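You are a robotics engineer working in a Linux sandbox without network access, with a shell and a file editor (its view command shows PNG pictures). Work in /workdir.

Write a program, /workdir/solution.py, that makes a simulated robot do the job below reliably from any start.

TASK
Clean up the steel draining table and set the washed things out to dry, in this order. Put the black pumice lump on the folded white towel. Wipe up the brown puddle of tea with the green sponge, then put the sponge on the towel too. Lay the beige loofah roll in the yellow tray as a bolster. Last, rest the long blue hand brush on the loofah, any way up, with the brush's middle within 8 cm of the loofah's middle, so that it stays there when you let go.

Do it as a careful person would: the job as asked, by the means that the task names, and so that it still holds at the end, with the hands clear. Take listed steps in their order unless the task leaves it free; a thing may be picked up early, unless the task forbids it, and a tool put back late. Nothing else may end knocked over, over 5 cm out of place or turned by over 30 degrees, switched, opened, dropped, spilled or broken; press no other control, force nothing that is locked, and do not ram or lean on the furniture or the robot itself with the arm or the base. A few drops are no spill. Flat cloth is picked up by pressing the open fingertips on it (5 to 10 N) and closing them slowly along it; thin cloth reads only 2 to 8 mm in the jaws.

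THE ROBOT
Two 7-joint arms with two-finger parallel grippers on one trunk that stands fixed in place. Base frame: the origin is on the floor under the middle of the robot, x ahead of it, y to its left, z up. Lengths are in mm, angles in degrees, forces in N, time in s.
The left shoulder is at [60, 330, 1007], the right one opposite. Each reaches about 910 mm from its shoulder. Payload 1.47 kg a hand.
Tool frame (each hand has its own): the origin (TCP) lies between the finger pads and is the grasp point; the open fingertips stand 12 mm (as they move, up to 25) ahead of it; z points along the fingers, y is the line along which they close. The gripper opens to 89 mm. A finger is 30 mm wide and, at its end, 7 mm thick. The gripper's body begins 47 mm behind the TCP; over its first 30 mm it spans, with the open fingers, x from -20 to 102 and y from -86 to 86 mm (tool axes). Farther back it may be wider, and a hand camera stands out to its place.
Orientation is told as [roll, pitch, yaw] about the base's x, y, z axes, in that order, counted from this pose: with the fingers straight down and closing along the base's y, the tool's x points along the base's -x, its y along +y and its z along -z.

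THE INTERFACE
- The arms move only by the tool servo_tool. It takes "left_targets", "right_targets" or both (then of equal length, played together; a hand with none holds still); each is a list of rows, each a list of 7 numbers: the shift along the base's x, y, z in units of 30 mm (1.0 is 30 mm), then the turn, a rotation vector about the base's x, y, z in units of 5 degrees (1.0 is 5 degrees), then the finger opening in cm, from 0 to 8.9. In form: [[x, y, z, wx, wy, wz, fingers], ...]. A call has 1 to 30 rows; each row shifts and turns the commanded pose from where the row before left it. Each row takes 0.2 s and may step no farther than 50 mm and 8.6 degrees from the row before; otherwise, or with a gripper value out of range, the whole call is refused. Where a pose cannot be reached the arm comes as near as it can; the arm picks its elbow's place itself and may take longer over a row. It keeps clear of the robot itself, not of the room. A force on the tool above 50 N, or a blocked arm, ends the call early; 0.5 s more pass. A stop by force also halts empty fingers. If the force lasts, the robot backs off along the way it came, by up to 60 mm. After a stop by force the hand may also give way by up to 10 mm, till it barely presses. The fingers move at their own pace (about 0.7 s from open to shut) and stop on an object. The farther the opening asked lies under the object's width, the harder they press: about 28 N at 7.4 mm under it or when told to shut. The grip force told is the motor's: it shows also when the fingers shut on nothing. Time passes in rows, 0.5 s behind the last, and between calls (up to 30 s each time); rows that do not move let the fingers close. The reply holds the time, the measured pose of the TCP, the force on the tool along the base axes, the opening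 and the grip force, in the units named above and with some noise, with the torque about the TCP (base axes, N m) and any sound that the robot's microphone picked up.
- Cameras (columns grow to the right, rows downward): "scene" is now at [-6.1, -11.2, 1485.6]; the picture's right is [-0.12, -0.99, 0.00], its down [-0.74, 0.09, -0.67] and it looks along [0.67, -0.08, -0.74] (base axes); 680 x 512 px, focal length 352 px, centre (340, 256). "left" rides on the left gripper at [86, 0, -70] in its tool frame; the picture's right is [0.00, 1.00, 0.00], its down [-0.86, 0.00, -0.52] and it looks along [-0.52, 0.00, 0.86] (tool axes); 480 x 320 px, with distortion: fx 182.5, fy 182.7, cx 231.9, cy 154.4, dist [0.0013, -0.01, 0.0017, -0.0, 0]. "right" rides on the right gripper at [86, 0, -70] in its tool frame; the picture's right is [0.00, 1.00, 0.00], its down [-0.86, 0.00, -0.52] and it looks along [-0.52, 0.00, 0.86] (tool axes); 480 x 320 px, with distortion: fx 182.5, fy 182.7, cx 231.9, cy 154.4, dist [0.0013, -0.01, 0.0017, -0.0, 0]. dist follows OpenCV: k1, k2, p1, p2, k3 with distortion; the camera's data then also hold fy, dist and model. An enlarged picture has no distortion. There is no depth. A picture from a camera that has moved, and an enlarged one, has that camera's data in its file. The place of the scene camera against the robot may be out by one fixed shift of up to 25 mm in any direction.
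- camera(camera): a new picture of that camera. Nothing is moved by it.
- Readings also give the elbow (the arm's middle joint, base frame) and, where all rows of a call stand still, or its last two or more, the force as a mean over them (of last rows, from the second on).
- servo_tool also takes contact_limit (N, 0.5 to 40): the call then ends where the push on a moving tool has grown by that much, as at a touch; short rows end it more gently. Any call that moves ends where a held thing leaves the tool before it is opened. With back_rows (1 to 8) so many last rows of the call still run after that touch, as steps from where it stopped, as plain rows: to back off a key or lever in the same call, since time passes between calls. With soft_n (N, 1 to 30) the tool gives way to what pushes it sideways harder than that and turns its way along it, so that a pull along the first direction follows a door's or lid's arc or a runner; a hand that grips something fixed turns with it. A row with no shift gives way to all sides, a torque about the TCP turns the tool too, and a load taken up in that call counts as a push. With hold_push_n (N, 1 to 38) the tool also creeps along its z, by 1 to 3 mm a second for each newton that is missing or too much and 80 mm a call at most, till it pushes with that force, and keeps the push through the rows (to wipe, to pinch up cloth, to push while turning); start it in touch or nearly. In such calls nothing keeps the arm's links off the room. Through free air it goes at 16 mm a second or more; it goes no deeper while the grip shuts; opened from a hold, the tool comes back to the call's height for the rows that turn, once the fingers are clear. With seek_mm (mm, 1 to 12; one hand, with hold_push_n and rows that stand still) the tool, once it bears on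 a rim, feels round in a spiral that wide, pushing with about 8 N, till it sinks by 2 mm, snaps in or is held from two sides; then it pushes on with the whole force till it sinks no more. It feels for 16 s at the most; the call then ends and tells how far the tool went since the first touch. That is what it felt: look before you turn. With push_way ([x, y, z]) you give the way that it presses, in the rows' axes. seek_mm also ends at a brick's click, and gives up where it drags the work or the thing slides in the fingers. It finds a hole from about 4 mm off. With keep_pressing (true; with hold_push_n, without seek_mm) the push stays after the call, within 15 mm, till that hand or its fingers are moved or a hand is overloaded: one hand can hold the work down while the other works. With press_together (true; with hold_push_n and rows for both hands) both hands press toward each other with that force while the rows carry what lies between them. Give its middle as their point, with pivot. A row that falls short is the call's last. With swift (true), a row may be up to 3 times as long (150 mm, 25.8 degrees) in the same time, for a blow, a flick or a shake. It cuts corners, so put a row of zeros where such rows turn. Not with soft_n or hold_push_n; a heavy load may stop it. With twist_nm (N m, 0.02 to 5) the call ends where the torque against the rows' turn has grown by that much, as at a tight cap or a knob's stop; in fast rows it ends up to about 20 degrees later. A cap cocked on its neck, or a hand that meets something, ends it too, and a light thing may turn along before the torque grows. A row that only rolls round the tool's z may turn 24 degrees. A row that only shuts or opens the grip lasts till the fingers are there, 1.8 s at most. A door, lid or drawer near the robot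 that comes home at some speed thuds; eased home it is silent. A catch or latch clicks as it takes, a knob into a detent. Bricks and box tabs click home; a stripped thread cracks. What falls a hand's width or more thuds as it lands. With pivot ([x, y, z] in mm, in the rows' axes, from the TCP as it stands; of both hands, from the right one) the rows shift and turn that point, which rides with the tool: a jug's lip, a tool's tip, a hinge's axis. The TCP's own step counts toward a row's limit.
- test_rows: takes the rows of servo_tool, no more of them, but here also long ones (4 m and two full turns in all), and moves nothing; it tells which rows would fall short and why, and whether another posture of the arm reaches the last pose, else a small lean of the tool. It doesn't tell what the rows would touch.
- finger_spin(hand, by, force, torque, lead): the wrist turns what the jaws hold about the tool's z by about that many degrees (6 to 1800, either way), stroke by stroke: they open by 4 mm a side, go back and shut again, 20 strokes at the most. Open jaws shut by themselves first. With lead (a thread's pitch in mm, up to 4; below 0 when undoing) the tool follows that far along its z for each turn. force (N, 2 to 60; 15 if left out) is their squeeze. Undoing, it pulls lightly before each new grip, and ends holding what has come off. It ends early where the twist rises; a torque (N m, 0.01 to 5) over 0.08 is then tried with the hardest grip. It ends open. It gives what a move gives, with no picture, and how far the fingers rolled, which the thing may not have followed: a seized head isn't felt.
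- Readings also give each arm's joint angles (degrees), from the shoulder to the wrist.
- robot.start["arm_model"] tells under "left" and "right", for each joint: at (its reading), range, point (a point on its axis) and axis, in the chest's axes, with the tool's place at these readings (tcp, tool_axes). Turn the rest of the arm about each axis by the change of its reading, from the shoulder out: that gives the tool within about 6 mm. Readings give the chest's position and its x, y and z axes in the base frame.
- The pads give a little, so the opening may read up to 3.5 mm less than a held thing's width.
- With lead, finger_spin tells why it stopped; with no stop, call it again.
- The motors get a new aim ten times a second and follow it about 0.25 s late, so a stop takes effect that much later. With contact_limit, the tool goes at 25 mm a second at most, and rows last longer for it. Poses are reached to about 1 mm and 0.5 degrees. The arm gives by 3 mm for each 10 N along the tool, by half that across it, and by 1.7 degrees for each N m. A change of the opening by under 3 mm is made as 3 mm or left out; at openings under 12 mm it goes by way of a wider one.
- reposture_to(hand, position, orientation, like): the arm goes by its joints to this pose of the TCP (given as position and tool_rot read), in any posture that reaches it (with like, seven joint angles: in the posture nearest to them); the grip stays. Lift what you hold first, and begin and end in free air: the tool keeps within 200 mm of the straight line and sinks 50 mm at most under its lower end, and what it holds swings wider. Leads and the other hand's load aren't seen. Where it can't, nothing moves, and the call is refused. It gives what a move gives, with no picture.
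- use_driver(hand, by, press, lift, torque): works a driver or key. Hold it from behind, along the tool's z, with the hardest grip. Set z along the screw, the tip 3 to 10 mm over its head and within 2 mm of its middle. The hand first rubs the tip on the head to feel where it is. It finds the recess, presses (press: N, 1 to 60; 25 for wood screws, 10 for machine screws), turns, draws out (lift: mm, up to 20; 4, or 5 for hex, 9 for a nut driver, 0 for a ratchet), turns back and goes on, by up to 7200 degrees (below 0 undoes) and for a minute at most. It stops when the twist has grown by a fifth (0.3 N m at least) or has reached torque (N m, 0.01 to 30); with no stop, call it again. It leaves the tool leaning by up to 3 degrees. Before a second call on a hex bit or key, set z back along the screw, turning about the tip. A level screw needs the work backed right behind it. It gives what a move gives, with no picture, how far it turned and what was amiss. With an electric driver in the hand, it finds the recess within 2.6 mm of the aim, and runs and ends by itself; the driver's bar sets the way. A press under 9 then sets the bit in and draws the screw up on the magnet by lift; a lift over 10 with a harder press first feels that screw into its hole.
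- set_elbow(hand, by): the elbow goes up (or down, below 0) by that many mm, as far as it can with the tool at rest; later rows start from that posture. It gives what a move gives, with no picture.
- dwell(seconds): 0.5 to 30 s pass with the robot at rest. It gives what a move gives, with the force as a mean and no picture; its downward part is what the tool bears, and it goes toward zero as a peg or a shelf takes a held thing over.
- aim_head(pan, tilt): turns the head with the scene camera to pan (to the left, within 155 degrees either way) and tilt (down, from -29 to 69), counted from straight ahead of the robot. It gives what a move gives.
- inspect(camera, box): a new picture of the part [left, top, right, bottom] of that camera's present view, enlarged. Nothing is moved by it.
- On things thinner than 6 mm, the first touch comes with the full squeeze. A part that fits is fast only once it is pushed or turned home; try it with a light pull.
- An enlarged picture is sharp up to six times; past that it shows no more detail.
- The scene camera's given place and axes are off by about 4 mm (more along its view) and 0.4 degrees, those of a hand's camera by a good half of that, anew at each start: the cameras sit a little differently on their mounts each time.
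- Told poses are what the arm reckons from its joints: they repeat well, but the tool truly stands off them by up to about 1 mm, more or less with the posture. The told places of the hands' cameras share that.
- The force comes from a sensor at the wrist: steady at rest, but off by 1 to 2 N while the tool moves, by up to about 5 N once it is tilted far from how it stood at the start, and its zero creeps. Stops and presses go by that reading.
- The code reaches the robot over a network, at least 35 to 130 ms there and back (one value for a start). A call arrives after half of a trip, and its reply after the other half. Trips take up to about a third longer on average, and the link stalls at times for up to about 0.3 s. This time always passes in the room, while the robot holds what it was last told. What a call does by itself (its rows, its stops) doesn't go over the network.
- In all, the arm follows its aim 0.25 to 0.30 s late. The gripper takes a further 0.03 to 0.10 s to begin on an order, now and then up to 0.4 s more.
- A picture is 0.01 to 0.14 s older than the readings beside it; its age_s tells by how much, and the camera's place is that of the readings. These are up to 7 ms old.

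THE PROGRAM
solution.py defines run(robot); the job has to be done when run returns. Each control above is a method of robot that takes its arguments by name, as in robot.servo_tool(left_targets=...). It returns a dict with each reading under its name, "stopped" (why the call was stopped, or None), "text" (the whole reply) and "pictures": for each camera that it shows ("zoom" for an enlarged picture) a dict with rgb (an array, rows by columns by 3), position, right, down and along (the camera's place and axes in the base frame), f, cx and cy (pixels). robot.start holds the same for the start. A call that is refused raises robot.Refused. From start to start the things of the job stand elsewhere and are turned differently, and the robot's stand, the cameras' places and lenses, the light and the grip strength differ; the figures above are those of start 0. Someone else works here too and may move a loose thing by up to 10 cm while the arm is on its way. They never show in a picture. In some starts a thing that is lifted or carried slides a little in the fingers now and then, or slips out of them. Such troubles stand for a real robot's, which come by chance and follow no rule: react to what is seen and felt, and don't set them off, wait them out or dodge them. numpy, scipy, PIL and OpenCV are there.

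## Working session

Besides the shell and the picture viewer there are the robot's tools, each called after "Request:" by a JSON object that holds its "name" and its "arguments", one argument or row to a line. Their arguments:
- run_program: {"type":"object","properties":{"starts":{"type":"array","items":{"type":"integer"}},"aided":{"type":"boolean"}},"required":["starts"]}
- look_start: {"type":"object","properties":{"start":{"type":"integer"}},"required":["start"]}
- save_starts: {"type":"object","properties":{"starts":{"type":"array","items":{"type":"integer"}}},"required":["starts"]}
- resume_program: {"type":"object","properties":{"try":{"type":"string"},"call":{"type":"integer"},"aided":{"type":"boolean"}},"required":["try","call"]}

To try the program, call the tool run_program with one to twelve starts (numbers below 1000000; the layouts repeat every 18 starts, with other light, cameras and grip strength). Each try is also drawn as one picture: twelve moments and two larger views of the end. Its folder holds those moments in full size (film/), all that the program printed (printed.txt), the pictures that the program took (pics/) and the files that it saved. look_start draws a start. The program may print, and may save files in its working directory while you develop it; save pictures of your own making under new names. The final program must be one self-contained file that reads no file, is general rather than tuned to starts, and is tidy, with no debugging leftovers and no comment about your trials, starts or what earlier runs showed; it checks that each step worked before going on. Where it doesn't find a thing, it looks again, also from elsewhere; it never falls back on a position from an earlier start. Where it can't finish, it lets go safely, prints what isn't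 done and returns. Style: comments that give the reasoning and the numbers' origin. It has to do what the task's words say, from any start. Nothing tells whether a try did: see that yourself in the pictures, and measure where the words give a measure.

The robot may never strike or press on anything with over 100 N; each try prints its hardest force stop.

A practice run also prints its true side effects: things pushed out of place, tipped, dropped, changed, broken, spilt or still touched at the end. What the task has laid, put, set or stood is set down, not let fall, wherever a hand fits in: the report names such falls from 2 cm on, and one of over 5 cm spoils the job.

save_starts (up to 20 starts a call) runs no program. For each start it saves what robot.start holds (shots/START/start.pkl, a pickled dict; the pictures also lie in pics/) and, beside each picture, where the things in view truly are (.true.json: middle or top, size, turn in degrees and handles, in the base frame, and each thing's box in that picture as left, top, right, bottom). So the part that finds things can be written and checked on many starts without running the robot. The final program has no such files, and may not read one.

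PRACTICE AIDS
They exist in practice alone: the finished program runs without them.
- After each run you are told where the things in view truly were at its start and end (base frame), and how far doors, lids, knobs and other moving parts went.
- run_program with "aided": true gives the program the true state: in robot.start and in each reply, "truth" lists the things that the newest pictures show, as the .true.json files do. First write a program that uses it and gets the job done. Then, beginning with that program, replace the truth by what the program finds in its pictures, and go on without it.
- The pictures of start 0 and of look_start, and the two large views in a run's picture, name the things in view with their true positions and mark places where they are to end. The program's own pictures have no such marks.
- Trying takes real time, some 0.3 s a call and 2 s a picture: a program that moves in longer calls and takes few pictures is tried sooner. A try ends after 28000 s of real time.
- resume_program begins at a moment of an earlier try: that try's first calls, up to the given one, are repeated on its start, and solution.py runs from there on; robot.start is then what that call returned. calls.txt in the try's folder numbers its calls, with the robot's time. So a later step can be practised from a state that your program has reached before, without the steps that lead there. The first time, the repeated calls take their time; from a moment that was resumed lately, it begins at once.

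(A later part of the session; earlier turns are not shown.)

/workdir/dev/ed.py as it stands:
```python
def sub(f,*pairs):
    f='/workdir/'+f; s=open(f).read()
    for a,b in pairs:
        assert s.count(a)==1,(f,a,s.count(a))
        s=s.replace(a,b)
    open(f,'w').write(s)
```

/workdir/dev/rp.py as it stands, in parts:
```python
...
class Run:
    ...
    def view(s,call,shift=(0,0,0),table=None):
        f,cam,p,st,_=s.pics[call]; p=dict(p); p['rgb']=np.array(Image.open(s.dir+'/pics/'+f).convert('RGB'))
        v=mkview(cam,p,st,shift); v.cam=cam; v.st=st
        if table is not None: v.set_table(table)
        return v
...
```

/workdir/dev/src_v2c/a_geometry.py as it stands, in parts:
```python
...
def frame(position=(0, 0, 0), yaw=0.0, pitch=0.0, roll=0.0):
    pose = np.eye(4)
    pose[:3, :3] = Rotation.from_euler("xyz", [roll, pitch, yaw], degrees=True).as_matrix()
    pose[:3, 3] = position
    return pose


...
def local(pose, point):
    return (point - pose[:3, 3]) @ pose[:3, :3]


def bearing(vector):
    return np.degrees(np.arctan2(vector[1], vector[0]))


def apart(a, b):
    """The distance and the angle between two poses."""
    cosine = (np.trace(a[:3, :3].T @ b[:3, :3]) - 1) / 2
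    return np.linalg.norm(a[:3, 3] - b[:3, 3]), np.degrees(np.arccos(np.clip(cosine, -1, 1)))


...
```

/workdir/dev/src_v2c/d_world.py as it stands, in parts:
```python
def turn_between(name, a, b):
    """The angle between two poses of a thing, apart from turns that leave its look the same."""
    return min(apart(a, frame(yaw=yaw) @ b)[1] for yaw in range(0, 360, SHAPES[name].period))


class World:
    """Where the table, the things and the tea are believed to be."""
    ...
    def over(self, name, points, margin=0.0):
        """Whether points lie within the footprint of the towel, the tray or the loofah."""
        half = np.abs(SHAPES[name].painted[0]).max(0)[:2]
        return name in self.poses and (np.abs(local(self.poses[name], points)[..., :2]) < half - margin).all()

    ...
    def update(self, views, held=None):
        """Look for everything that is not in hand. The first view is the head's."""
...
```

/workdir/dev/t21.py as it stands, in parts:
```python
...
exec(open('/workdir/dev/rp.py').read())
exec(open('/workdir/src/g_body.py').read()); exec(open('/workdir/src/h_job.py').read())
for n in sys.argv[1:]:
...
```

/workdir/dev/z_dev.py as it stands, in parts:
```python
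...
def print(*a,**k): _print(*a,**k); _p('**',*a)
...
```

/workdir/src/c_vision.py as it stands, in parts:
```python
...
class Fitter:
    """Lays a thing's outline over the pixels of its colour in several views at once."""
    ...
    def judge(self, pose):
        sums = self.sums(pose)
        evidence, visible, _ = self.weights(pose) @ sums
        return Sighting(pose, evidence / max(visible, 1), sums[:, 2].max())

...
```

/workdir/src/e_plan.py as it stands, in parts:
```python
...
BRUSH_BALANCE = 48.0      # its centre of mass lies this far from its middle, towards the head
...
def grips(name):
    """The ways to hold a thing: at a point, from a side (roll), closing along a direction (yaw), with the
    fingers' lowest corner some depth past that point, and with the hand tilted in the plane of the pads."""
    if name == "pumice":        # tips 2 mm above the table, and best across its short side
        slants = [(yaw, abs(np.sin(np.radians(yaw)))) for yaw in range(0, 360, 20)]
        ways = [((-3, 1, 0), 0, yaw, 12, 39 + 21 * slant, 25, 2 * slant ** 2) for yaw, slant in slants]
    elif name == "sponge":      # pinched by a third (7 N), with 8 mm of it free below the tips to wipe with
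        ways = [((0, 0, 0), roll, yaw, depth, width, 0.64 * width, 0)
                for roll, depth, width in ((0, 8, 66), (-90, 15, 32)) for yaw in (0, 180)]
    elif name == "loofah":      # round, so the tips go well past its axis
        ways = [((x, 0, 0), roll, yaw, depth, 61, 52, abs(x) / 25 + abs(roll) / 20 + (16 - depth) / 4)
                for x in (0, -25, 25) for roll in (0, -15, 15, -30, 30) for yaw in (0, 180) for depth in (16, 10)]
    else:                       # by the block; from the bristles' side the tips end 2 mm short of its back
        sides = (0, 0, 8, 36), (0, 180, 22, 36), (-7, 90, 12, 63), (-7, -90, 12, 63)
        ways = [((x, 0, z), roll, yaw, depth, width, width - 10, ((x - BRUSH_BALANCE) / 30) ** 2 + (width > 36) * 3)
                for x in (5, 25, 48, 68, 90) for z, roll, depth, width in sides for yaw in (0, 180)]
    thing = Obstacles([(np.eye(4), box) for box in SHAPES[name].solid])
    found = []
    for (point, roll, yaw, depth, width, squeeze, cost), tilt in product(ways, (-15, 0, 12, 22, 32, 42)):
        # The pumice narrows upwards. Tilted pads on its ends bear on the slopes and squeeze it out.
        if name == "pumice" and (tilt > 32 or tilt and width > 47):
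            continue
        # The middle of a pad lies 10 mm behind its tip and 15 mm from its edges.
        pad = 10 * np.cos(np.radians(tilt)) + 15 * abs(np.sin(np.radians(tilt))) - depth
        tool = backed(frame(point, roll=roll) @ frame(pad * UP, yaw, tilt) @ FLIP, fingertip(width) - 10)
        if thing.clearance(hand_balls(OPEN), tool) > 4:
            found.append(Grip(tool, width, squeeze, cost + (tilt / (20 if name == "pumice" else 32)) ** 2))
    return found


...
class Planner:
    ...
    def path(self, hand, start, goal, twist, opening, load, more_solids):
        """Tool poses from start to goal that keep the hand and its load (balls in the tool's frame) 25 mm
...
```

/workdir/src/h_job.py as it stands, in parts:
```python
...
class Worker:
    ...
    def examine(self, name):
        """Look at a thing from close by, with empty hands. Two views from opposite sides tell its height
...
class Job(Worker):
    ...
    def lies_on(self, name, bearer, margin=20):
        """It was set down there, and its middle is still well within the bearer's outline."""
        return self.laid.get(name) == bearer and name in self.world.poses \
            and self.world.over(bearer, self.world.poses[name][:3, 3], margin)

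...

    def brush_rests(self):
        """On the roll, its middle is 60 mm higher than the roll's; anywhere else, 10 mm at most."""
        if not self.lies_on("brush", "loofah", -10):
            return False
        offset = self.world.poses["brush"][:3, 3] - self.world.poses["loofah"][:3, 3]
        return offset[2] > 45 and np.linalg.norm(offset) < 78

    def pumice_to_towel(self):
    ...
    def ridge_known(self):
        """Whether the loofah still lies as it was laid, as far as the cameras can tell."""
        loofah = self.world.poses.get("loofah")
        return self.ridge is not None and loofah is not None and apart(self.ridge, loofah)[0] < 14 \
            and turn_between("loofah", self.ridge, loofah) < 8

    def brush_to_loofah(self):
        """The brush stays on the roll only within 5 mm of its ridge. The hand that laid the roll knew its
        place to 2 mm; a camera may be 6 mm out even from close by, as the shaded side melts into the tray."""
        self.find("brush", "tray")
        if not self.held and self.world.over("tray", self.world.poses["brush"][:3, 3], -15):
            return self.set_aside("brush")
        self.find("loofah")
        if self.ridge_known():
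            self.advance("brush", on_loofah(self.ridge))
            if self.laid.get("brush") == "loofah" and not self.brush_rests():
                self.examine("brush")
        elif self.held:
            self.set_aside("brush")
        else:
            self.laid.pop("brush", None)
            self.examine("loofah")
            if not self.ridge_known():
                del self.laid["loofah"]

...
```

```bash
cd /workdir && cat > dev/t46.py <<'E'
# after-release looks and close looks at the brush: estimate against truth
exec(open('/workdir/dev/rp.py').read())
import re
part=int(sys.argv[1])
for k,d in enumerate(sorted(glob.glob('/workdir/runs/04[2-9]*/rec.pkl')+glob.glob('/workdir/runs/05*/rec.pkl'))):
    if k%2!=part: continue
    n=d.split('/')[-2]
    try: r=Run(n)
    except Exception: continue
    prev=None
    for L in r.R['looks']:
        if 'after' not in L: continue
        TB,TL=L['truth'].get('brush'),L['truth'].get('loofah'); P=L['poses']
        kind='exam' if L.get('exam')=='brush' else 'release' if prev and prev['held']=='brush' and not L['held'] and 'exam' not in L else None
        prev=L
        if not kind or 'brush' not in P or 'loofah' not in P or 'tray' not in P: continue
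        w=World(L['table']); w.poses=dict(P)
        if not w.over('tray',P['brush'][:3,3],-10): continue
        V=[r.view(c,L['shift'],L['table']) for c in (L['calls'] if kind=='exam' else range(L['call']+1,L['call']+1+L['n']))]
        w.exact={'loofah','tray'}; w.update(V)
        if 'brush' not in w.poses or 'loofah' not in w.poses: print(n,L['call'],kind,'lost',TB and TB[0]); continue
        B=w.poses['brush']; Q=w.poses['loofah']; Q=frame(Q[:3,3],bearing(Q[:3,0]))
        f=Fitter('brush',V,w.poses)
        print(n,L['call'],kind,'true z',TB and TB[0][2],'est',local(Q,B[:3,3]).round().astype(int),'moved',local(frame(P['brush'][:3,3],bearing(Q[:3,0])),B[:3,3]).round().astype(int),'fit %.2f'%f.judge(B).fit,'' if 'brush' in w.fresh else 'STALE',flush=True)
E
(python3 dev/t46.py 0 > /tmp/r0.txt 2>&1 &) ; python3 dev/t46.py 1 > /tmp/r1.txt 2>&1; sleep 20; cat /tmp/r0.txt /tmp/r1.txt | sort -k3,3 -k6,6n | cut -c1-130
```

```text
053_start119 165 exam true z 913.0 est [-41 104  21] moved [0 2 0] fit 0.73 
050_start109 489 exam true z 914.0 est [ 21 -75  24] moved [-6 -2  0] fit 0.61 
053_start109 150 exam true z 914.0 est [23 79 24] moved [ 2 -2  0] fit 0.65 
050_start109 178 exam true z 920.0 est [ 44 -57  36] moved [-33  16 -24] fit 0.57 
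046_start102 139 exam true z 923.0 est [-47  52  32] moved [0 0 0] fit 0.73 
046_start102 177 exam true z 923.0 est [-38  48  41] moved [0 0 0] fit 0.75 
046_start102 184 exam true z 923.0 est [-39  45  41] moved [0 0 0] fit 0.73 
046_start102 191 exam true z 923.0 est [-38  46  41] moved [0 0 0] fit 0.74 
046_start102 198 exam true z 923.0 est [-39  45  41] moved [0 0 0] fit 0.73 
046_start102 205 exam true z 923.0 est [-39  44  41] moved [0 0 0] fit 0.73 
046_start102 212 exam true z 923.0 est [-39  44  41] moved [0 0 0] fit 0.74 
046_start102 219 exam true z 923.0 est [-39  45  41] moved [0 0 0] fit 0.73 
046_start102 226 exam true z 923.0 est [-39  46  41] moved [0 0 0] fit 0.73 
046_start102 233 exam true z 923.0 est [-40  44  41] moved [0 0 0] fit 0.73 
046_start102 240 exam true z 923.0 est [-39  44  41] moved [0 0 0] fit 0.73 
052_start109 208 exam true z 930.0 est [  6 -61  36] moved [-1 -2  0] fit 0.63 
053_start118 167 exam true z 930.0 est [-27  83  60] moved [-5  3  0] fit 0.71 
053_start120 158 exam true z 930.0 est [22 53 40] moved [  5   0 -20] fit 0.88 
044_start75 200 exam true z 950.0 est [89  2 36] moved [0 0 0] fit 0.32 STALE
044_start75 220 exam true z 950.0 est [53  0 59] moved [ 0 16 23] fit 0.86 
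044_start81 125 exam true z 951.0 est [-44  -1  60] moved [18 -1 17] fit 0.83 
044_start88 128 exam true z 951.0 est [-50   0  60] moved [2 0 0] fit 0.83 
045_start1001 118 release true z None est [-27   2  60] moved [5 1 0] fit 0.88 
045_start10010 116 release true z None est [12  0 59] moved [-15  -2   0] fit 0.75 
045_start11011 142 release true z None est [ 9  7 60] moved [-15   3   0] fit 0.80 
045_start12012 120 release true z None est [-20   5  60] moved [9 3 0] fit 0.72 
045_start2002 119 release true z None est [-19   2  60] moved [9 0 0] fit 0.77 
045_start3003 121 release true z None est [24  3 59] moved [-7  0  0] fit 0.88 
045_start4004 115 release true z None est [20 -1 60] moved [-6  0  0] fit 0.83 
045_start5005 124 release true z None est [25 -9 62] moved [-4  2  2] fit 0.85 
045_start6006 118 release true z None est [21 -1 60] moved [-7  0  0] fit 0.83 
045_start7007 143 release true z None est [23  3 60] moved [-4  0  0] fit 0.84 
045_start8008 205 release true z None est [-24  -1  60] moved [4 0 0] fit 0.91 
045_start9009 127 release true z None est [-34   6  59] moved [-6  0  0] fit 0.74 
052_start109 191 release lost [650.0, 144.0, 930.0]
053_start119 149 release true z 913.0 est [-35 104  21] moved [ -4  59 -39] fit 0.84 
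042_start55 123 release true z 914.0 est [14 95 24] moved [ -6  56 -36] fit 0.85 
050_start109 479 release true z 914.0 est [ 22 -74  24] moved [ -5 -61 -36] fit 0.69 
050_start109 610 release true z 914.0 est [ 33 -68  24] moved [  3 -61 -36] fit 0.66 
053_start109 142 release true z 914.0 est [22 82 24] moved [ -6  51 -36] fit 0.79 
050_start109 171 release true z 920.0 est [ 84 -70  60] moved [ 52 -44   0] fit 0.55 
053_start118 159 release true z 930.0 est [-20  82  60] moved [ 5 43  0] fit 0.67 
053_start120 151 release true z 930.0 est [16 51 59] moved [-15  21   0] fit 0.68 
053_start121 166 release true z 930.0 est [17  8 51] moved [-11   2  -9] fit 0.82 
044_start75 188 release true z 950.0 est [31  0 60] moved [0 0 0] fit 0.32 STALE
042_start63 124 release true z 951.0 est [-42  -1  59] moved [-10  -1   0] fit 0.81 
042_start66 132 release true z 951.0 est [38  2 60] moved [6 3 0] fit 0.52 
044_start75 123 release true z 951.0 est [44  1 60] moved [12  2  0] fit 0.80 
044_start75 287 release true z 951.0 est [41  2 59] moved [10  2  0] fit 0.60 
044_start81 117 release true z 951.0 est [-61  -1  43] moved [-23   2 -16] fit 0.89 
044_start88 120 release true z 951.0 est [-52   0  60] moved [-9 -2  0] fit 0.70 
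042_start61 132 release true z 952.0 est [34  2 60] moved [2 2 0] fit 0.68 
044_start86 120 release true z 952.0 est [31  6 59] moved [-4 -2  0] fit 0.68 
046_start106 136 release true z 952.0 est [-42  -1  60] moved [-13  -1   0] fit 0.74 
052_start111 233 release true z 952.0 est [33  1 59] moved [5 4 0] fit 0.67 
042_start58 125 release true z 954.0 est [-14   2  59] moved [18  1  0] fit 0.75 
042_start60 131 release true z 954.0 est [-30  -1  60] moved [ 1 -1  0] fit 0.73 
042_start62 124 release true z 954.0 est [-33   0  60] moved [-1  0  0] fit 0.81 
042_start71 124 release true z 954.0 est [-33  -1  60] moved [-1 -1  0] fit 0.81 
044_start72 137 release true z 954.0 est [-32   3  59] moved [1 0 0] fit 0.77 
044_start73 123 release true z 954.0 est [30 -6 65] moved [-1  3  5] fit 0.90 
044_start74 135 release true z 954.0 est [-17   1  60] moved [15  1  0] fit 0.76 
044_start77 137 release true z 954.0 est [-32  -1  60] moved [ 4 -3  0] fit 0.90 
044_start82 179 release true z 954.0 est [-32  -4  59] moved [-1 -2  0] fit 0.79 
044_start83 118 release true z 954.0 est [-20   3  60] moved [6 0 0] fit 0.88 
044_start85 139 release true z 954.0 est [30  4 60] moved [-4  0  0] fit 0.74 
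044_start87 118 release true z 954.0 est [-29  -1  60] moved [6 4 0] fit 0.91 
044_start88 183 release true z 954.0 est [-33  -4  60] moved [ 0 -2  0] fit 0.84 
046_start100 276 release true z 954.0 est [-21  -3  60] moved [ 6 -1  0] fit 0.65 
046_start101 161 release true z 954.0 est [-40  -2  60] moved [-5 -2  0] fit 0.90 
046_start103 159 release true z 954.0 est [20  4 60] moved [-8  0  0] fit 0.72 
046_start104 162 release true z 954.0 est [25  3 60] moved [-3  2  0] fit 0.62 
046_start105 195 release true z 954.0 est [28  0 59] moved [-1  5  0] fit 0.79 
050_start107 263 release true z 954.0 est [-35  -9  64] moved [-4 -8  4] fit 0.89 
050_start111 177 release true z 954.0 est [26 -4 60] moved [-3  1  0] fit 0.80 
050_start112 145 release true z 954.0 est [-23  -1  60] moved [4 0 0] fit 0.75 
050_start113 175 release true z 954.0 est [-28   0  59] moved [0 0 0] fit 0.65 
050_start114 184 release true z 954.0 est [20 -8 60] moved [-7  2  0] fit 0.71 
050_start116 159 release true z 954.0 est [-32   0  60] moved [ 1 -1  0] fit 0.89 
050_start117 196 release true z 954.0 est [25  0 60] moved [-4  0  0] fit 0.61 
052_start109 273 release true z 954.0 est [-37   6  60] moved [0 3 0] fit 0.77 
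052_start110 208 release true z 954.0 est [15  0 59] moved [-13  -3   0] fit 0.66 
052_start112 190 release true z 954.0 est [-22   0  59] moved [5 1 0] fit 0.75 
053_start109 257 release true z 954.0 est [13  4 63] moved [-18   2   4] fit 0.91 
053_start118 261 release true z 954.0 est [-24  -4  60] moved [5 2 0] fit 0.54 
053_start119 307 release true z 954.0 est [24  3 60] moved [1 0 0] fit 0.73 
```

```bash
cd /workdir && sed -n '198,206p' runs/053_start120/calls.txt | cut -c1-120; cat > solution.py <<'E'
def run(robot):
    for k in range(3):
        r = robot.inspect(camera="scene", box=[200, 60, 480, 300])
        print([(t["name"], t.get("centre"), t.get("tilt")) for t in r["truth"] if "brush" in t["name"] or "tray" in t["name"]])
        robot.servo_tool(left_targets=[[0, 0, 0.4, 0, 0, 0, 2.6]] * 4)
E
```

```text
198 370.5 s servo_tool
199 372.2 s servo_tool
200 375.4 s servo_tool
201 377.0 s servo_tool
202 379.3 s servo_tool
203 385.4 s servo_tool
204 388.0 s servo_tool
205 389.4 s servo_tool
206 392.1 s servo_tool
```

Request:
{"name": "resume_program", "arguments": {
  "try": "053_start120",
  "call": 202,
  "aided": true
}}

```text
start 120: the program ran to its end; ended at 384 s after 6 calls; force stops 0; side effects: hand brush is still touched; picture: runs/054_start120/film.png
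truly, at the start (base frame, mm): pumice lump middle [444.0, 264.0, 874.0], turned 44.0 degrees; folded hand towel middle [677.0, -280.0, 887.0], turned -89.0 degrees; sponge middle [500.0, -120.0, 876.0]; loofah middle [655.0, 255.0, 891.0], turned 74.0 degrees; pocket finds tray inside top [706.0, 22.0, 864.0], turned -10.0 degrees; hand brush middle [806.0, -120.0, 899.0], turned 180.0 degrees; dosing cup middle [541.0, 250.0, 888.0], turned 180.0 degrees; pocket finds tray middle [706.0, 22.0, 880.0], turned -10.0 degrees
truly, at the end (base frame, mm): pumice lump middle [679.0, -324.0, 929.0], turned -3.0 degrees; folded hand towel middle [677.0, -280.0, 887.0], turned -89.0 degrees; sponge middle [684.0, -228.0, 931.0]; loofah middle [703.0, -6.0, 895.0], turned -4.0 degrees; pocket finds tray inside top [702.0, 22.0, 864.0], turned -9.0 degrees; hand brush middle [692.0, 54.0, 1023.0], turned -176.0 degrees; pocket finds tray middle [702.0, 22.0, 880.0], turned -9.0 degrees; sensor soap dispenser pump rod middle [861.0, 230.0, 1026.0], slid to -0.0 (shut 0.0, open 13.0); sensor soap dispenser power button middle [827.0, 230.0, 955.0], slid to -0.0 (shut 0.0, open 3.0); dosing cup middle [541.0, 250.0, 888.0], turned 180.0 degrees; sensor soap dispenser middle [836.0, 230.0, 938.0], turned -90.0 degrees; laundry soap middle [871.0, -11.0, 878.0], turned -90.0 degrees; cream scourer bottle middle [935.0, 23.0, 1422.0], turned -94.0 degrees; white vinegar bottle middle [919.0, 129.0, 1454.0], turned -86.0 degrees; colour wash bottle middle [913.0, -117.0, 1459.0], turned -88.0 degrees
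truly, parts that move: sensor soap dispenser power button slides from 0 (shut) to 3 (open) mm: -0 at the start, -0 to -0 on the way, -0 at the end; sensor soap dispenser pump rod slides from 0 (shut) to 13 (open) mm: -0 at the start, -0 to -0 on the way, -0 at the end; cold tap turns from 0 (shut) to 85 (open) degrees: -0 at the start, -0 to -0 on the way, -0 at the end; tap spout turns from 0 (shut) to 60 (open) degrees: 0 at the start, 0 to 0 on the way, 0 at the end
[('pocket finds tray inside', None, None), ('hand brush', [734.0, 46.0, 952.0], 168), ('pocket finds tray', [706.0, 22.0, 880.0], 0)]
[('pocket finds tray inside', None, None), ('hand brush', [729.0, 48.0, 977.0], 156), ('pocket finds tray', [705.0, 22.0, 880.0], 0)]
[('pocket finds tray inside', None, None), ('hand brush', [720.0, 49.0, 1007.0], 145), ('pocket finds tray', [702.0, 22.0, 880.0], 0)]
```

```bash
cd /workdir && ls runs/054_start120/pics | tail -8 && python3 - <<'E'
from PIL import Image; import glob
F=sorted(glob.glob('runs/054_start120/pics/*zoom*.png'))[-3:]
S=Image.new('RGB',(1350,390))
for i,f in enumerate(F): S.paste(Image.open(f).convert('RGB').resize((450,390)),(450*i,0))
S.save('v/a.png')
E
```

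```text
241_zoom.json
241_zoom.png
243_zoom.json
243_zoom.png
245_zoom.json
245_zoom.png
```

View /workdir/v/a.png

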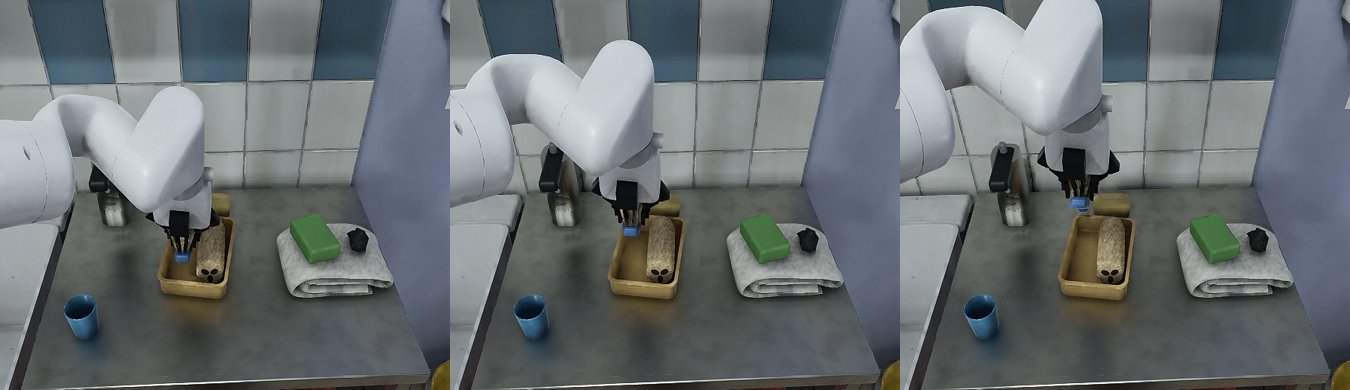

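```bash
cd /workdir && python3 dev/p1.py > /tmp/old2.txt 2>&1; python3 - <<'E'
import sys; sys.path.insert(0,'/workdir/dev')
from ed import sub
sub('src/h_job.py',
('''    def brush_rests(self):
        """On the roll, its middle is 60 mm higher than the roll's; anywhere else, 10 mm at most."""
        if not self.lies_on("brush", "loofah", -10):
            return False
        offset = self.world.poses["brush"][:3, 3] - self.world.poses["loofah"][:3, 3]
        return offset[2] > 45 and np.linalg.norm(offset) < 78
''','''    def brush_rests(self, height=47):
        """On the roll, its middle is over the ridge and 59 mm above the roll's; on the tray's rim, 35."""
        if not self.lies_on("brush", "loofah", -10):
            return False
        loofah = self.world.poses["loofah"]
        offset = local(frame(loofah[:3, 3], bearing(loofah[:3, 0])), self.world.poses["brush"][:3, 3])
        return abs(offset[1]) < 25 and offset[2] > height and np.linalg.norm(offset) < 78
'''),
('''        """Whether the loofah still lies as it was laid, as far as the cameras can tell."""
        loofah = self.world.poses.get("loofah")
        return self.ridge is not None and loofah is not None and apart(self.ridge, loofah)[0] < 14 \\
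            and turn_between("loofah", self.ridge, loofah) < 8
''','''        """Whether the loofah still lies as it was laid. Half hidden in the tray, it may seem 17 mm away."""
        loofah = self.world.poses.get("loofah")
        return self.ridge is not None and loofah is not None and apart(self.ridge, loofah)[0] < 23 \\
            and turn_between("loofah", self.ridge, loofah) < 12
'''),
('''and not self.brush_rests():
                self.examine("brush")
''','''and not self.brush_rests(56):      # the least doubt
                self.examine("brush")
'''))
sub('src/e_plan.py',
('''        sides = (0, 0, 8, 36), (0, 180, 22, 36), (-7, 90, 12, 63), (-7, -90, 12, 63)
        ways = [((x, 0, z), roll, yaw, depth, width, width - 10, ((x - BRUSH_BALANCE) / 30) ** 2 + (width > 36) * 3)
                for x in (5, 25, 48, 68, 90) for z, roll, depth, width in sides for yaw in (0, 180)]
''','''        def sides(x):           # so little pad would let it swing if held by the far end: there they go 6 past
            return (0, 0, 8, 36), (0, 180, 22 if x < 90 else 30, 36), (-7, 90, 12, 63), (-7, -90, 12, 63)

        ways = [((x, 0, z), roll, yaw, depth, width, width - 10, ((x - BRUSH_BALANCE) / 30) ** 2 + (width > 36) * 3)
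                for x in (5, 25, 48, 68, 90) for z, roll, depth, width in sides(x) for yaw in (0, 180)]
'''))
E
awk 'length>120' src/*.py; python3 dev/p1.py > /tmp/new2.txt 2>&1; diff <(sed -E 's/ *[0-9.]+ ?s$//' /tmp/old2.txt) <(sed -E 's/ *[0-9.]+ ?s$//' /tmp/new2.txt) | cut -c1-200 | head -40; tail -5 /tmp/new2.txt | cut -c1-200; dev/x.sh e45
```

```text
1c1
< {'pumice': 42, 'sponge': 24, 'loofah': 344, 'brush': 194} 181
---
> {'pumice': 42, 'sponge': 24, 'loofah': 344, 'brush': 187} 181
7c7
<     brush 6.8 R[x75 w36 lean32 st542 tw-21 b71] take0.0/70  1.5s | p20/1105 MEET 5.3 [ 680.  170. 1105.] yaw-165 R[x75 w36 lean90 st485 tw-14 b49] L[x30 w36 lean90 st390 tw15 b58]  1.0s | p24/1105 l
---
>     brush 6.8 R[x75 w36 lean32 st542 tw-21 b71] take0.0/70  1.4s | p20/1105 MEET 5.3 [ 680.  170. 1105.] yaw-165 R[x75 w36 lean90 st485 tw-14 b49] L[x30 w36 lean90 st390 tw15 b58]  1.0s | p24/1105 l
12c12
<     brush 11.6 R[x77 w36 lean42 st618 tw67 b81] take0.0/70  3.0s | p28/1135 MEET 6.1 [ 680.  -50. 1105.] yaw-165 R[x77 w36 lean90 st385 tw-14 b61] L[x28 w36 lean90 st465 tw15 b45]  1.2s | p34/1105 l
---
>     brush 11.6 R[x77 w36 lean42 st618 tw67 b81] take0.0/70  3.0s | p28/1135 MEET 6.1 [ 680.  -50. 1105.] yaw-165 R[x77 w36 lean90 st385 tw-14 b61] L[x28 w36 lean90 st465 tw15 b45]  1.1s | p34/1105 l
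14c14
<     pumice 4.3 R[x-8 w46 lean22 st566 tw42 b84] take2.5/59  0.3s | p22/1003 towel R[x-8 w46 lean22 st487 tw7 b85] leave0.0 [ 696. -289.  928.]
---
>     pumice 4.3 R[x-8 w46 lean22 st566 tw42 b84] take2.5/59  0.2s | p22/1003 towel R[x-8 w46 lean22 st487 tw7 b85] leave0.0 [ 696. -289.  928.]
17c17
<     brush 9.6 R[x39 w36 lean42 st577 tw-20 b59] take0.0/70  3.5s | p21/1105 MEET 7.3 [ 680.   90. 1105.] yaw15 R[x39 w36 lean90 st540 tw-14 b45] L[x-0 w36 lean90 st426 tw16 b50]  1.2s | p23/1105 loo
---
>     brush 9.6 R[x39 w36 lean42 st577 tw-20 b59] take0.0/70  3.2s | p21/1105 MEET 7.3 [ 680.   90. 1105.] yaw15 R[x39 w36 lean90 st540 tw-14 b45] L[x-0 w36 lean90 st426 tw16 b50]  1.1s | p23/1105 loo
20c20
<     sponge 1.6 R[x-5 w66 lean32 st351 tw51 b82] take0.0/89  0.1s | lanes [12, 12] | p20/1006 towel R[x-5 w66 lean32 st566 tw7 b72] leave0.0 [ 805. -204.  930.]
---
>     sponge 1.6 R[x-5 w66 lean32 st351 tw51 b82] take0.0/89  0.2s | lanes [12, 12] | p20/1006 towel R[x-5 w66 lean32 st566 tw7 b72] leave0.0 [ 805. -204.  930.]
22c22
<     brush 7.7 R[x75 w36 lean32 st555 tw-26 b72] take1.3/54  1.8s | p20/1105 MEET 4.7 [ 680.   60. 1105.] yaw-165 R[x75 w36 lean90 st439 tw-13 b60] L[x28 w36 lean90 st430 tw14 b57]  1.2s | p21/1105 l
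---
>     brush 7.7 R[x75 w36 lean32 st555 tw-26 b72] take1.3/54  1.7s | p20/1105 MEET 4.7 [ 680.   60. 1105.] yaw-165 R[x75 w36 lean90 st439 tw-13 b60] L[x28 w36 lean90 st430 tw14 b57]  1.2s | p21/1105 l
27c27
<     brush 12.0 R[x39 w36 lean42 st604 tw-15 b57] take0.0/60  2.7s | p23/1105 MEET 8.4 [ 660. -180. 1105.] yaw-15 R[x39 w36 lean90 st395 tw-22 b37] L[x-2 w36 lean90 st546 tw13 b47]  1.1s | p21/1105 l
---
>     brush 12.0 R[x39 w36 lean42 st604 tw-15 b57] take0.0/60  2.6s | p23/1105 MEET 8.4 [ 660. -180. 1105.] yaw-15 R[x39 w36 lean90 st395 tw-22 b37] L[x-2 w36 lean90 st546 tw13 b47]  1.1s | p21/1105 l
33c33
<     brush 6.9 R[x73 w36 lean22 st581 tw-11 b81] take0.0/70  1.5s | p22/1105 MEET 5.3 [ 680. -100. 1105.] yaw180 R[x73 w36 lean90 st394 tw-13 b71] L[x30 w36 lean90 st490 tw14 b47]  1.1s | p21/1105 lo
---
>     brush 6.9 R[x73 w36 lean22 st581 tw-11 b81] take0.0/70  1.4s | p22/1105 MEET 5.3 [ 680. -100. 1105.] yaw180 R[x73 w36 lean90 st394 tw-13 b71] L[x30 w36 lean90 st490 tw14 b47]  1.0s | p21/1105 lo
38c38
<     brush 10.2 R[x41 w36 lean32 st587 tw-15 b70] take0.0/70  4.1s | p23/1105 MEET 8.3 [ 680. -180. 1105.] yaw-15 R[x41 w36 lean90 st430 tw-15 b50] L[x-2 w36 lean90 st563 tw12 b48]  1.3s | p29/1105 l
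---
>     brush 10.2 R[x41 w36 lean32 st587 tw-15 b70] take0.0/70  3.5s | p23/1105 MEET 8.3 [ 680. -180. 1105.] yaw-15 R[x41 w36 lean90 st430 tw-15 b50] L[x-2 w36 lean90 st563 tw12 b48]  1.0s | p29/1105 l
17
    pumice 1.5 L[x-6 w39 lean12 st380 tw-3 b94] take0.0/73  0.2s | p17/1002 towel L[x-6 w39 lean12 st592 tw2 b93] leave0.0 [ 537. -184.  928.]  0.0s
    sponge 0.2 R[x-2 w66 lean12 st435 tw37 b95] take0.0/89  0.1s | lanes [12, 12] | p17/1003 towel R[x-2 w66 lean12 st487 tw2 b97] leave0.0 [ 631. -200.  930.]  0.0s
    loofah 1.1 L[x2 w61 lean12 st531 tw-65 b98] take0.0/89  1.1s | p11/961 tray L[x2 w61 lean12 st575 tw-74 b99] leave0.0 [678. 130. 894.]  0.0s
    brush 7.3 R[x75 w36 lean32 st556 tw-31 b73] take0.0/60  1.7s | p21/1105 MEET 5.6 [ 680.  -50. 1105.] yaw180 R[x75 w36 lean90 st371 tw-17 b52] L[x28 w36 lean90 st498 tw11 b65]  1.2s | p31/1105 loof
```

```bash
cd /workdir && echo "plans that differ, timings removed:"; diff <(sed -E 's/ +[0-9.]+s\b//g' /tmp/old2.txt) <(sed -E 's/ +[0-9.]+s\b//g' /tmp/new2.txt) | cut -c1-330
```

```text
plans that differ, timings removed:
1c1
< {'pumice': 42, 'sponge': 24, 'loofah': 344, 'brush': 194} 181
---
> {'pumice': 42, 'sponge': 24, 'loofah': 344, 'brush': 187} 181
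```

Request:
{"name": "run_program", "arguments": {
  "starts": [107,120,121,122,123,124],
  "aided": true
}}

```text
start 107: the program ran to its end; ended at 701 s after 356 calls; force stops 0; side effects: none; picture: runs/055_start107/film.png
truly, at the start (base frame, mm): pumice lump middle [544.0, 224.0, 874.0], turned -15.0 degrees; folded hand towel middle [584.0, -192.0, 887.0], turned -9.0 degrees; sponge middle [500.0, -20.0, 876.0]; loofah middle [674.0, 338.0, 891.0], turned 118.0 degrees; pocket finds tray inside top [678.0, 130.0, 864.0], turned -90.0 degrees; hand brush middle [799.0, -20.0, 899.0], turned 180.0 degrees; dosing cup middle [534.0, 350.0, 888.0], turned 180.0 degrees; pocket finds tray middle [678.0, 130.0, 880.0], turned -90.0 degrees
truly, at the end (base frame, mm): pumice lump middle [536.0, -184.0, 929.0], turned -49.0 degrees; folded hand towel middle [584.0, -192.0, 887.0], turned -9.0 degrees; sponge middle [632.0, -203.0, 931.0]; loofah middle [676.0, 135.0, 894.0], turned 88.0 degrees; hand brush middle [753.0, 103.0, 914.0], turned 93.0 degrees; dosing cup middle [534.0, 350.0, 888.0], turned 180.0 degrees
truly, parts that move: sensor soap dispenser power button slides from 0 (shut) to 3 (open) mm: -0 at the start, -0 to -0 on the way, -0 at the end; sensor soap dispenser pump rod slides from 0 (shut) to 13 (open) mm: -0 at the start, -0 to -0 on the way, -0 at the end; cold tap turns from 0 (shut) to 85 (open) degrees: -0 at the start, -0 to -0 on the way, -0 at the end; tap spout turns from 0 (shut) to 60 (open) degrees: 0 at the start, 0 to 0 on the way, 0 at the end
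INJECTED brush 8 mm off the ridge
Trying again: the left hand got no proper hold.
Trying again: no way was found to move the brush.
Trying again: no way was found to move the brush.
Trying again: no way was found to move the brush.
Trying again: no way was found to move the brush.
Trying again: no way was found to move the brush.
Trying again: no way was found to move the brush.
Trying again: no way was found to move the brush.
Trying again: no way was found to move the brush.
Trying again: no way was found to move the brush.
Trying again: no way was found to move the brush.
Giving up: again and again no way was found to move the brush.
Not done: rest the brush on the loofah.
cpu 187 s, sim 701 s, 356 calls

start 120: the program ran to its end; ended at 1329 s after 694 calls; force stops 0; side effects: none; picture: runs/055_start120/film.png
truly, at the start (base frame, mm): pumice lump middle [444.0, 264.0, 874.0], turned 44.0 degrees; folded hand towel middle [677.0, -280.0, 887.0], turned -89.0 degrees; sponge middle [500.0, -120.0, 876.0]; loofah middle [655.0, 255.0, 891.0], turned 74.0 degrees; pocket finds tray inside top [706.0, 22.0, 864.0], turned -10.0 degrees; hand brush middle [806.0, -120.0, 899.0], turned 180.0 degrees; dosing cup middle [541.0, 250.0, 888.0], turned 180.0 degrees; pocket finds tray middle [706.0, 22.0, 880.0], turned -10.0 degrees
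truly, at the end (base frame, mm): pumice lump middle [677.0, -324.0, 929.0], turned -3.0 degrees; folded hand towel middle [677.0, -280.0, 887.0], turned -89.0 degrees; sponge middle [683.0, -229.0, 931.0]; loofah middle [705.0, -4.0, 895.0], turned -2.0 degrees; hand brush middle [735.0, 48.0, 930.0], turned 178.0 degrees; dosing cup middle [541.0, 250.0, 888.0], turned 180.0 degrees
truly, parts that move: sensor soap dispenser power button slides from 0 (shut) to 3 (open) mm: -0 at the start, -0 to -0 on the way, -0 at the end; sensor soap dispenser pump rod slides from 0 (shut) to 13 (open) mm: -0 at the start, -0 to -0 on the way, -0 at the end; cold tap turns from 0 (shut) to 85 (open) degrees: -0 at the start, -0 to -0 on the way, -0 at the end; tap spout turns from 0 (shut) to 60 (open) degrees: 0 at the start, 0 to 0 on the way, 0 at the end
INJECTED brush 8 mm off the ridge
Trying again: no way was found to move the brush.
Trying again: no way was found to move the brush.
Trying again: no way was found to move the brush.
Trying again: no way was found to move the brush.
Trying again: no way was found to move the brush.
Trying again: no way was found to move the brush.
Trying again: no way was found to move the brush.
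Trying again: no way was found to move the brush.
Trying again: no way was found to move the brush.
Trying again: no way was found to move the brush.
Giving up: again and again no way was found to move the brush.
Not done: rest the brush on the loofah.
cpu 251 s, sim 1329 s, 694 calls

start 121: the program ran to its end; ended at 405 s after 219 calls; force stops 0; side effects: none; picture: runs/055_start121/film.png
truly, at the start (base frame, mm): pumice lump middle [444.0, 289.0, 874.0], turned -61.0 degrees; folded hand towel middle [570.0, -250.0, 887.0], turned 180.0 degrees; sponge middle [500.0, -70.0, 876.0]; loofah middle [664.0, 321.0, 891.0], turned 77.0 degrees; pocket finds tray inside top [660.0, 80.0, 864.0], turned -90.0 degrees; hand brush middle [781.0, -70.0, 899.0], turned 180.0 degrees; dosing cup middle [516.0, 300.0, 888.0], turned 180.0 degrees; pocket finds tray middle [660.0, 80.0, 880.0], turned -90.0 degrees
truly, at the end (base frame, mm): pumice lump middle [522.0, -246.0, 929.0], turned -51.0 degrees; folded hand towel middle [570.0, -250.0, 887.0], turned 180.0 degrees; sponge middle [619.0, -254.0, 931.0]; loofah middle [661.0, 81.0, 895.0], turned 88.0 degrees; pocket finds tray inside top [660.0, 80.0, 864.0], turned -90.0 degrees; hand brush middle [657.0, 50.0, 954.0], turned 89.0 degrees; dosing cup middle [516.0, 300.0, 888.0], turned 180.0 degrees
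truly, parts that move: sensor soap dispenser power button slides from 0 (shut) to 3 (open) mm: -0 at the start, -0 to -0 on the way, -0 at the end; sensor soap dispenser pump rod slides from 0 (shut) to 13 (open) mm: -0 at the start, -0 to -0 on the way, -0 at the end; cold tap turns from 0 (shut) to 85 (open) degrees: -0 at the start, -0 to -0 on the way, -0 at the end; tap spout turns from 0 (shut) to 60 (open) degrees: 0 at the start, 0 to 0 on the way, 0 at the end
INJECTED brush 8 mm off the ridge
All done.
cpu 72 s, sim 405 s, 219 calls

start 122: the program ran to its end; ended at 477 s after 243 calls; force stops 0; side effects: none; picture: runs/055_start122/film.png
truly, at the start (base frame, mm): pumice lump middle [470.0, 243.0, 874.0], turned -74.0 degrees; folded hand towel middle [714.0, -242.0, 887.0], turned 1.0 degrees; sponge middle [500.0, -70.0, 876.0]; loofah middle [711.0, 230.0, 891.0], turned 180.0 degrees; pocket finds tray inside top [701.0, 80.0, 864.0], turned -90.0 degrees; hand brush middle [777.0, -93.0, 899.0], turned -9.0 degrees; dosing cup middle [557.0, 300.0, 888.0], turned 180.0 degrees
truly, at the end (base frame, mm): pumice lump middle [668.0, -239.0, 929.0], turned -158.0 degrees; folded hand towel middle [714.0, -242.0, 887.0], turned 1.0 degrees; sponge middle [773.0, -241.0, 931.0]; loofah middle [681.0, 72.0, 895.0], turned 101.0 degrees; hand brush middle [732.0, 58.0, 930.0], turned 103.0 degrees; dosing cup middle [557.0, 300.0, 888.0], turned 180.0 degrees
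truly, parts that move: sensor soap dispenser power button slides from 0 (shut) to 3 (open) mm: -0 at the start, -0 to -0 on the way, -0 at the end; sensor soap dispenser pump rod slides from 0 (shut) to 13 (open) mm: -0 at the start, -0 to -0 on the way, -0 at the end; cold tap turns from 0 (shut) to 85 (open) degrees: -0 at the start, -0 to -0 on the way, -0 at the end
INJECTED brush 8 mm off the ridge
All done.
cpu 82 s, sim 477 s, 243 calls

start 123: the program ran to its end; ended at 557 s after 284 calls; force stops 0; side effects: none; picture: runs/055_start123/film.png
truly, at the start (base frame, mm): pumice lump middle [462.0, 276.0, 874.0], turned -136.0 degrees; folded hand towel middle [716.0, -231.0, 887.0], turned 177.0 degrees; sponge middle [500.0, -70.0, 876.0]; loofah middle [696.0, 230.0, 891.0], turned 180.0 degrees; pocket finds tray inside top [705.0, 112.0, 864.0], turned 179.0 degrees; hand brush middle [807.0, -70.0, 899.0], turned 180.0 degrees; dosing cup middle [542.0, 300.0, 888.0], turned 180.0 degrees; pocket finds tray middle [705.0, 112.0, 880.0], turned 179.0 degrees
truly, at the end (base frame, mm): pumice lump middle [666.0, -227.0, 929.0], turned -169.0 degrees; folded hand towel middle [716.0, -231.0, 887.0], turned 177.0 degrees; sponge middle [755.0, -237.0, 931.0]; loofah middle [707.0, 145.0, 895.0], turned -178.0 degrees; hand brush middle [727.0, 92.0, 930.0], turned 177.0 degrees; dosing cup middle [542.0, 300.0, 888.0], turned 180.0 degrees
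truly, parts that move: sensor soap dispenser power button slides from 0 (shut) to 3 (open) mm: -0 at the start, -0 to -0 on the way, -0 at the end; sensor soap dispenser pump rod slides from 0 (shut) to 13 (open) mm: -0 at the start, -0 to -0 on the way, -0 at the end
INJECTED brush 8 mm off the ridge
Trying again: no way was found to move the brush.
Trying again: no way was found to move the brush.
Trying again: no way was found to move the brush.
Trying again: no way was found to move the brush.
Trying again: no way was found to move the brush.
Trying again: no way was found to move the brush.
Trying again: no way was found to move the brush.
Trying again: no way was found to move the brush.
Trying again: no way was found to move the brush.
Trying again: no way was found to move the brush.
Giving up: again and again no way was found to move the brush.
Not done: rest the brush on the loofah.
cpu 164 s, sim 556 s, 284 calls

start 124: the program ran to its end; ended at 671 s after 355 calls; force stops 0; side effects: finds tray was pushed out of place; picture: runs/055_start124/film.png
truly, at the start (base frame, mm): pumice lump middle [516.0, 121.0, 874.0], turned -173.0 degrees; folded hand towel middle [702.0, -298.0, 887.0], turned -180.0 degrees; sponge middle [550.0, -120.0, 876.0]; loofah middle [762.0, 180.0, 891.0], turned 180.0 degrees; pocket finds tray inside top [721.0, 12.0, 864.0], turned -178.0 degrees; hand brush middle [873.0, -120.0, 899.0], turned 180.0 degrees; dosing cup middle [608.0, 250.0, 888.0], turned 180.0 degrees
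truly, at the end (base frame, mm): pumice lump middle [650.0, -298.0, 929.0], turned 175.0 degrees; folded hand towel middle [702.0, -298.0, 887.0], turned -180.0 degrees; sponge middle [740.0, -296.0, 931.0]; loofah middle [786.0, -83.0, 895.0], turned -174.0 degrees; pocket finds tray inside top [800.0, -50.0, 864.0], turned -175.0 degrees; hand brush middle [757.0, -83.0, 954.0], turned 4.0 degrees; dosing cup middle [608.0, 250.0, 888.0], turned 180.0 degrees
truly, parts that move: sensor soap dispenser power button slides from 0 (shut) to 3 (open) mm: -0 at the start, -0 to -0 on the way, -0 at the end; sensor soap dispenser pump rod slides from 0 (shut) to 13 (open) mm: -0 at the start, -0 to -0 on the way, -0 at the end
INJECTED brush 8 mm off the ridge
Trying again: the brush met something on its way down.
Trying again: the brush met something on its way down.
All done.
cpu 128 s, sim 671 s, 355 calls
```

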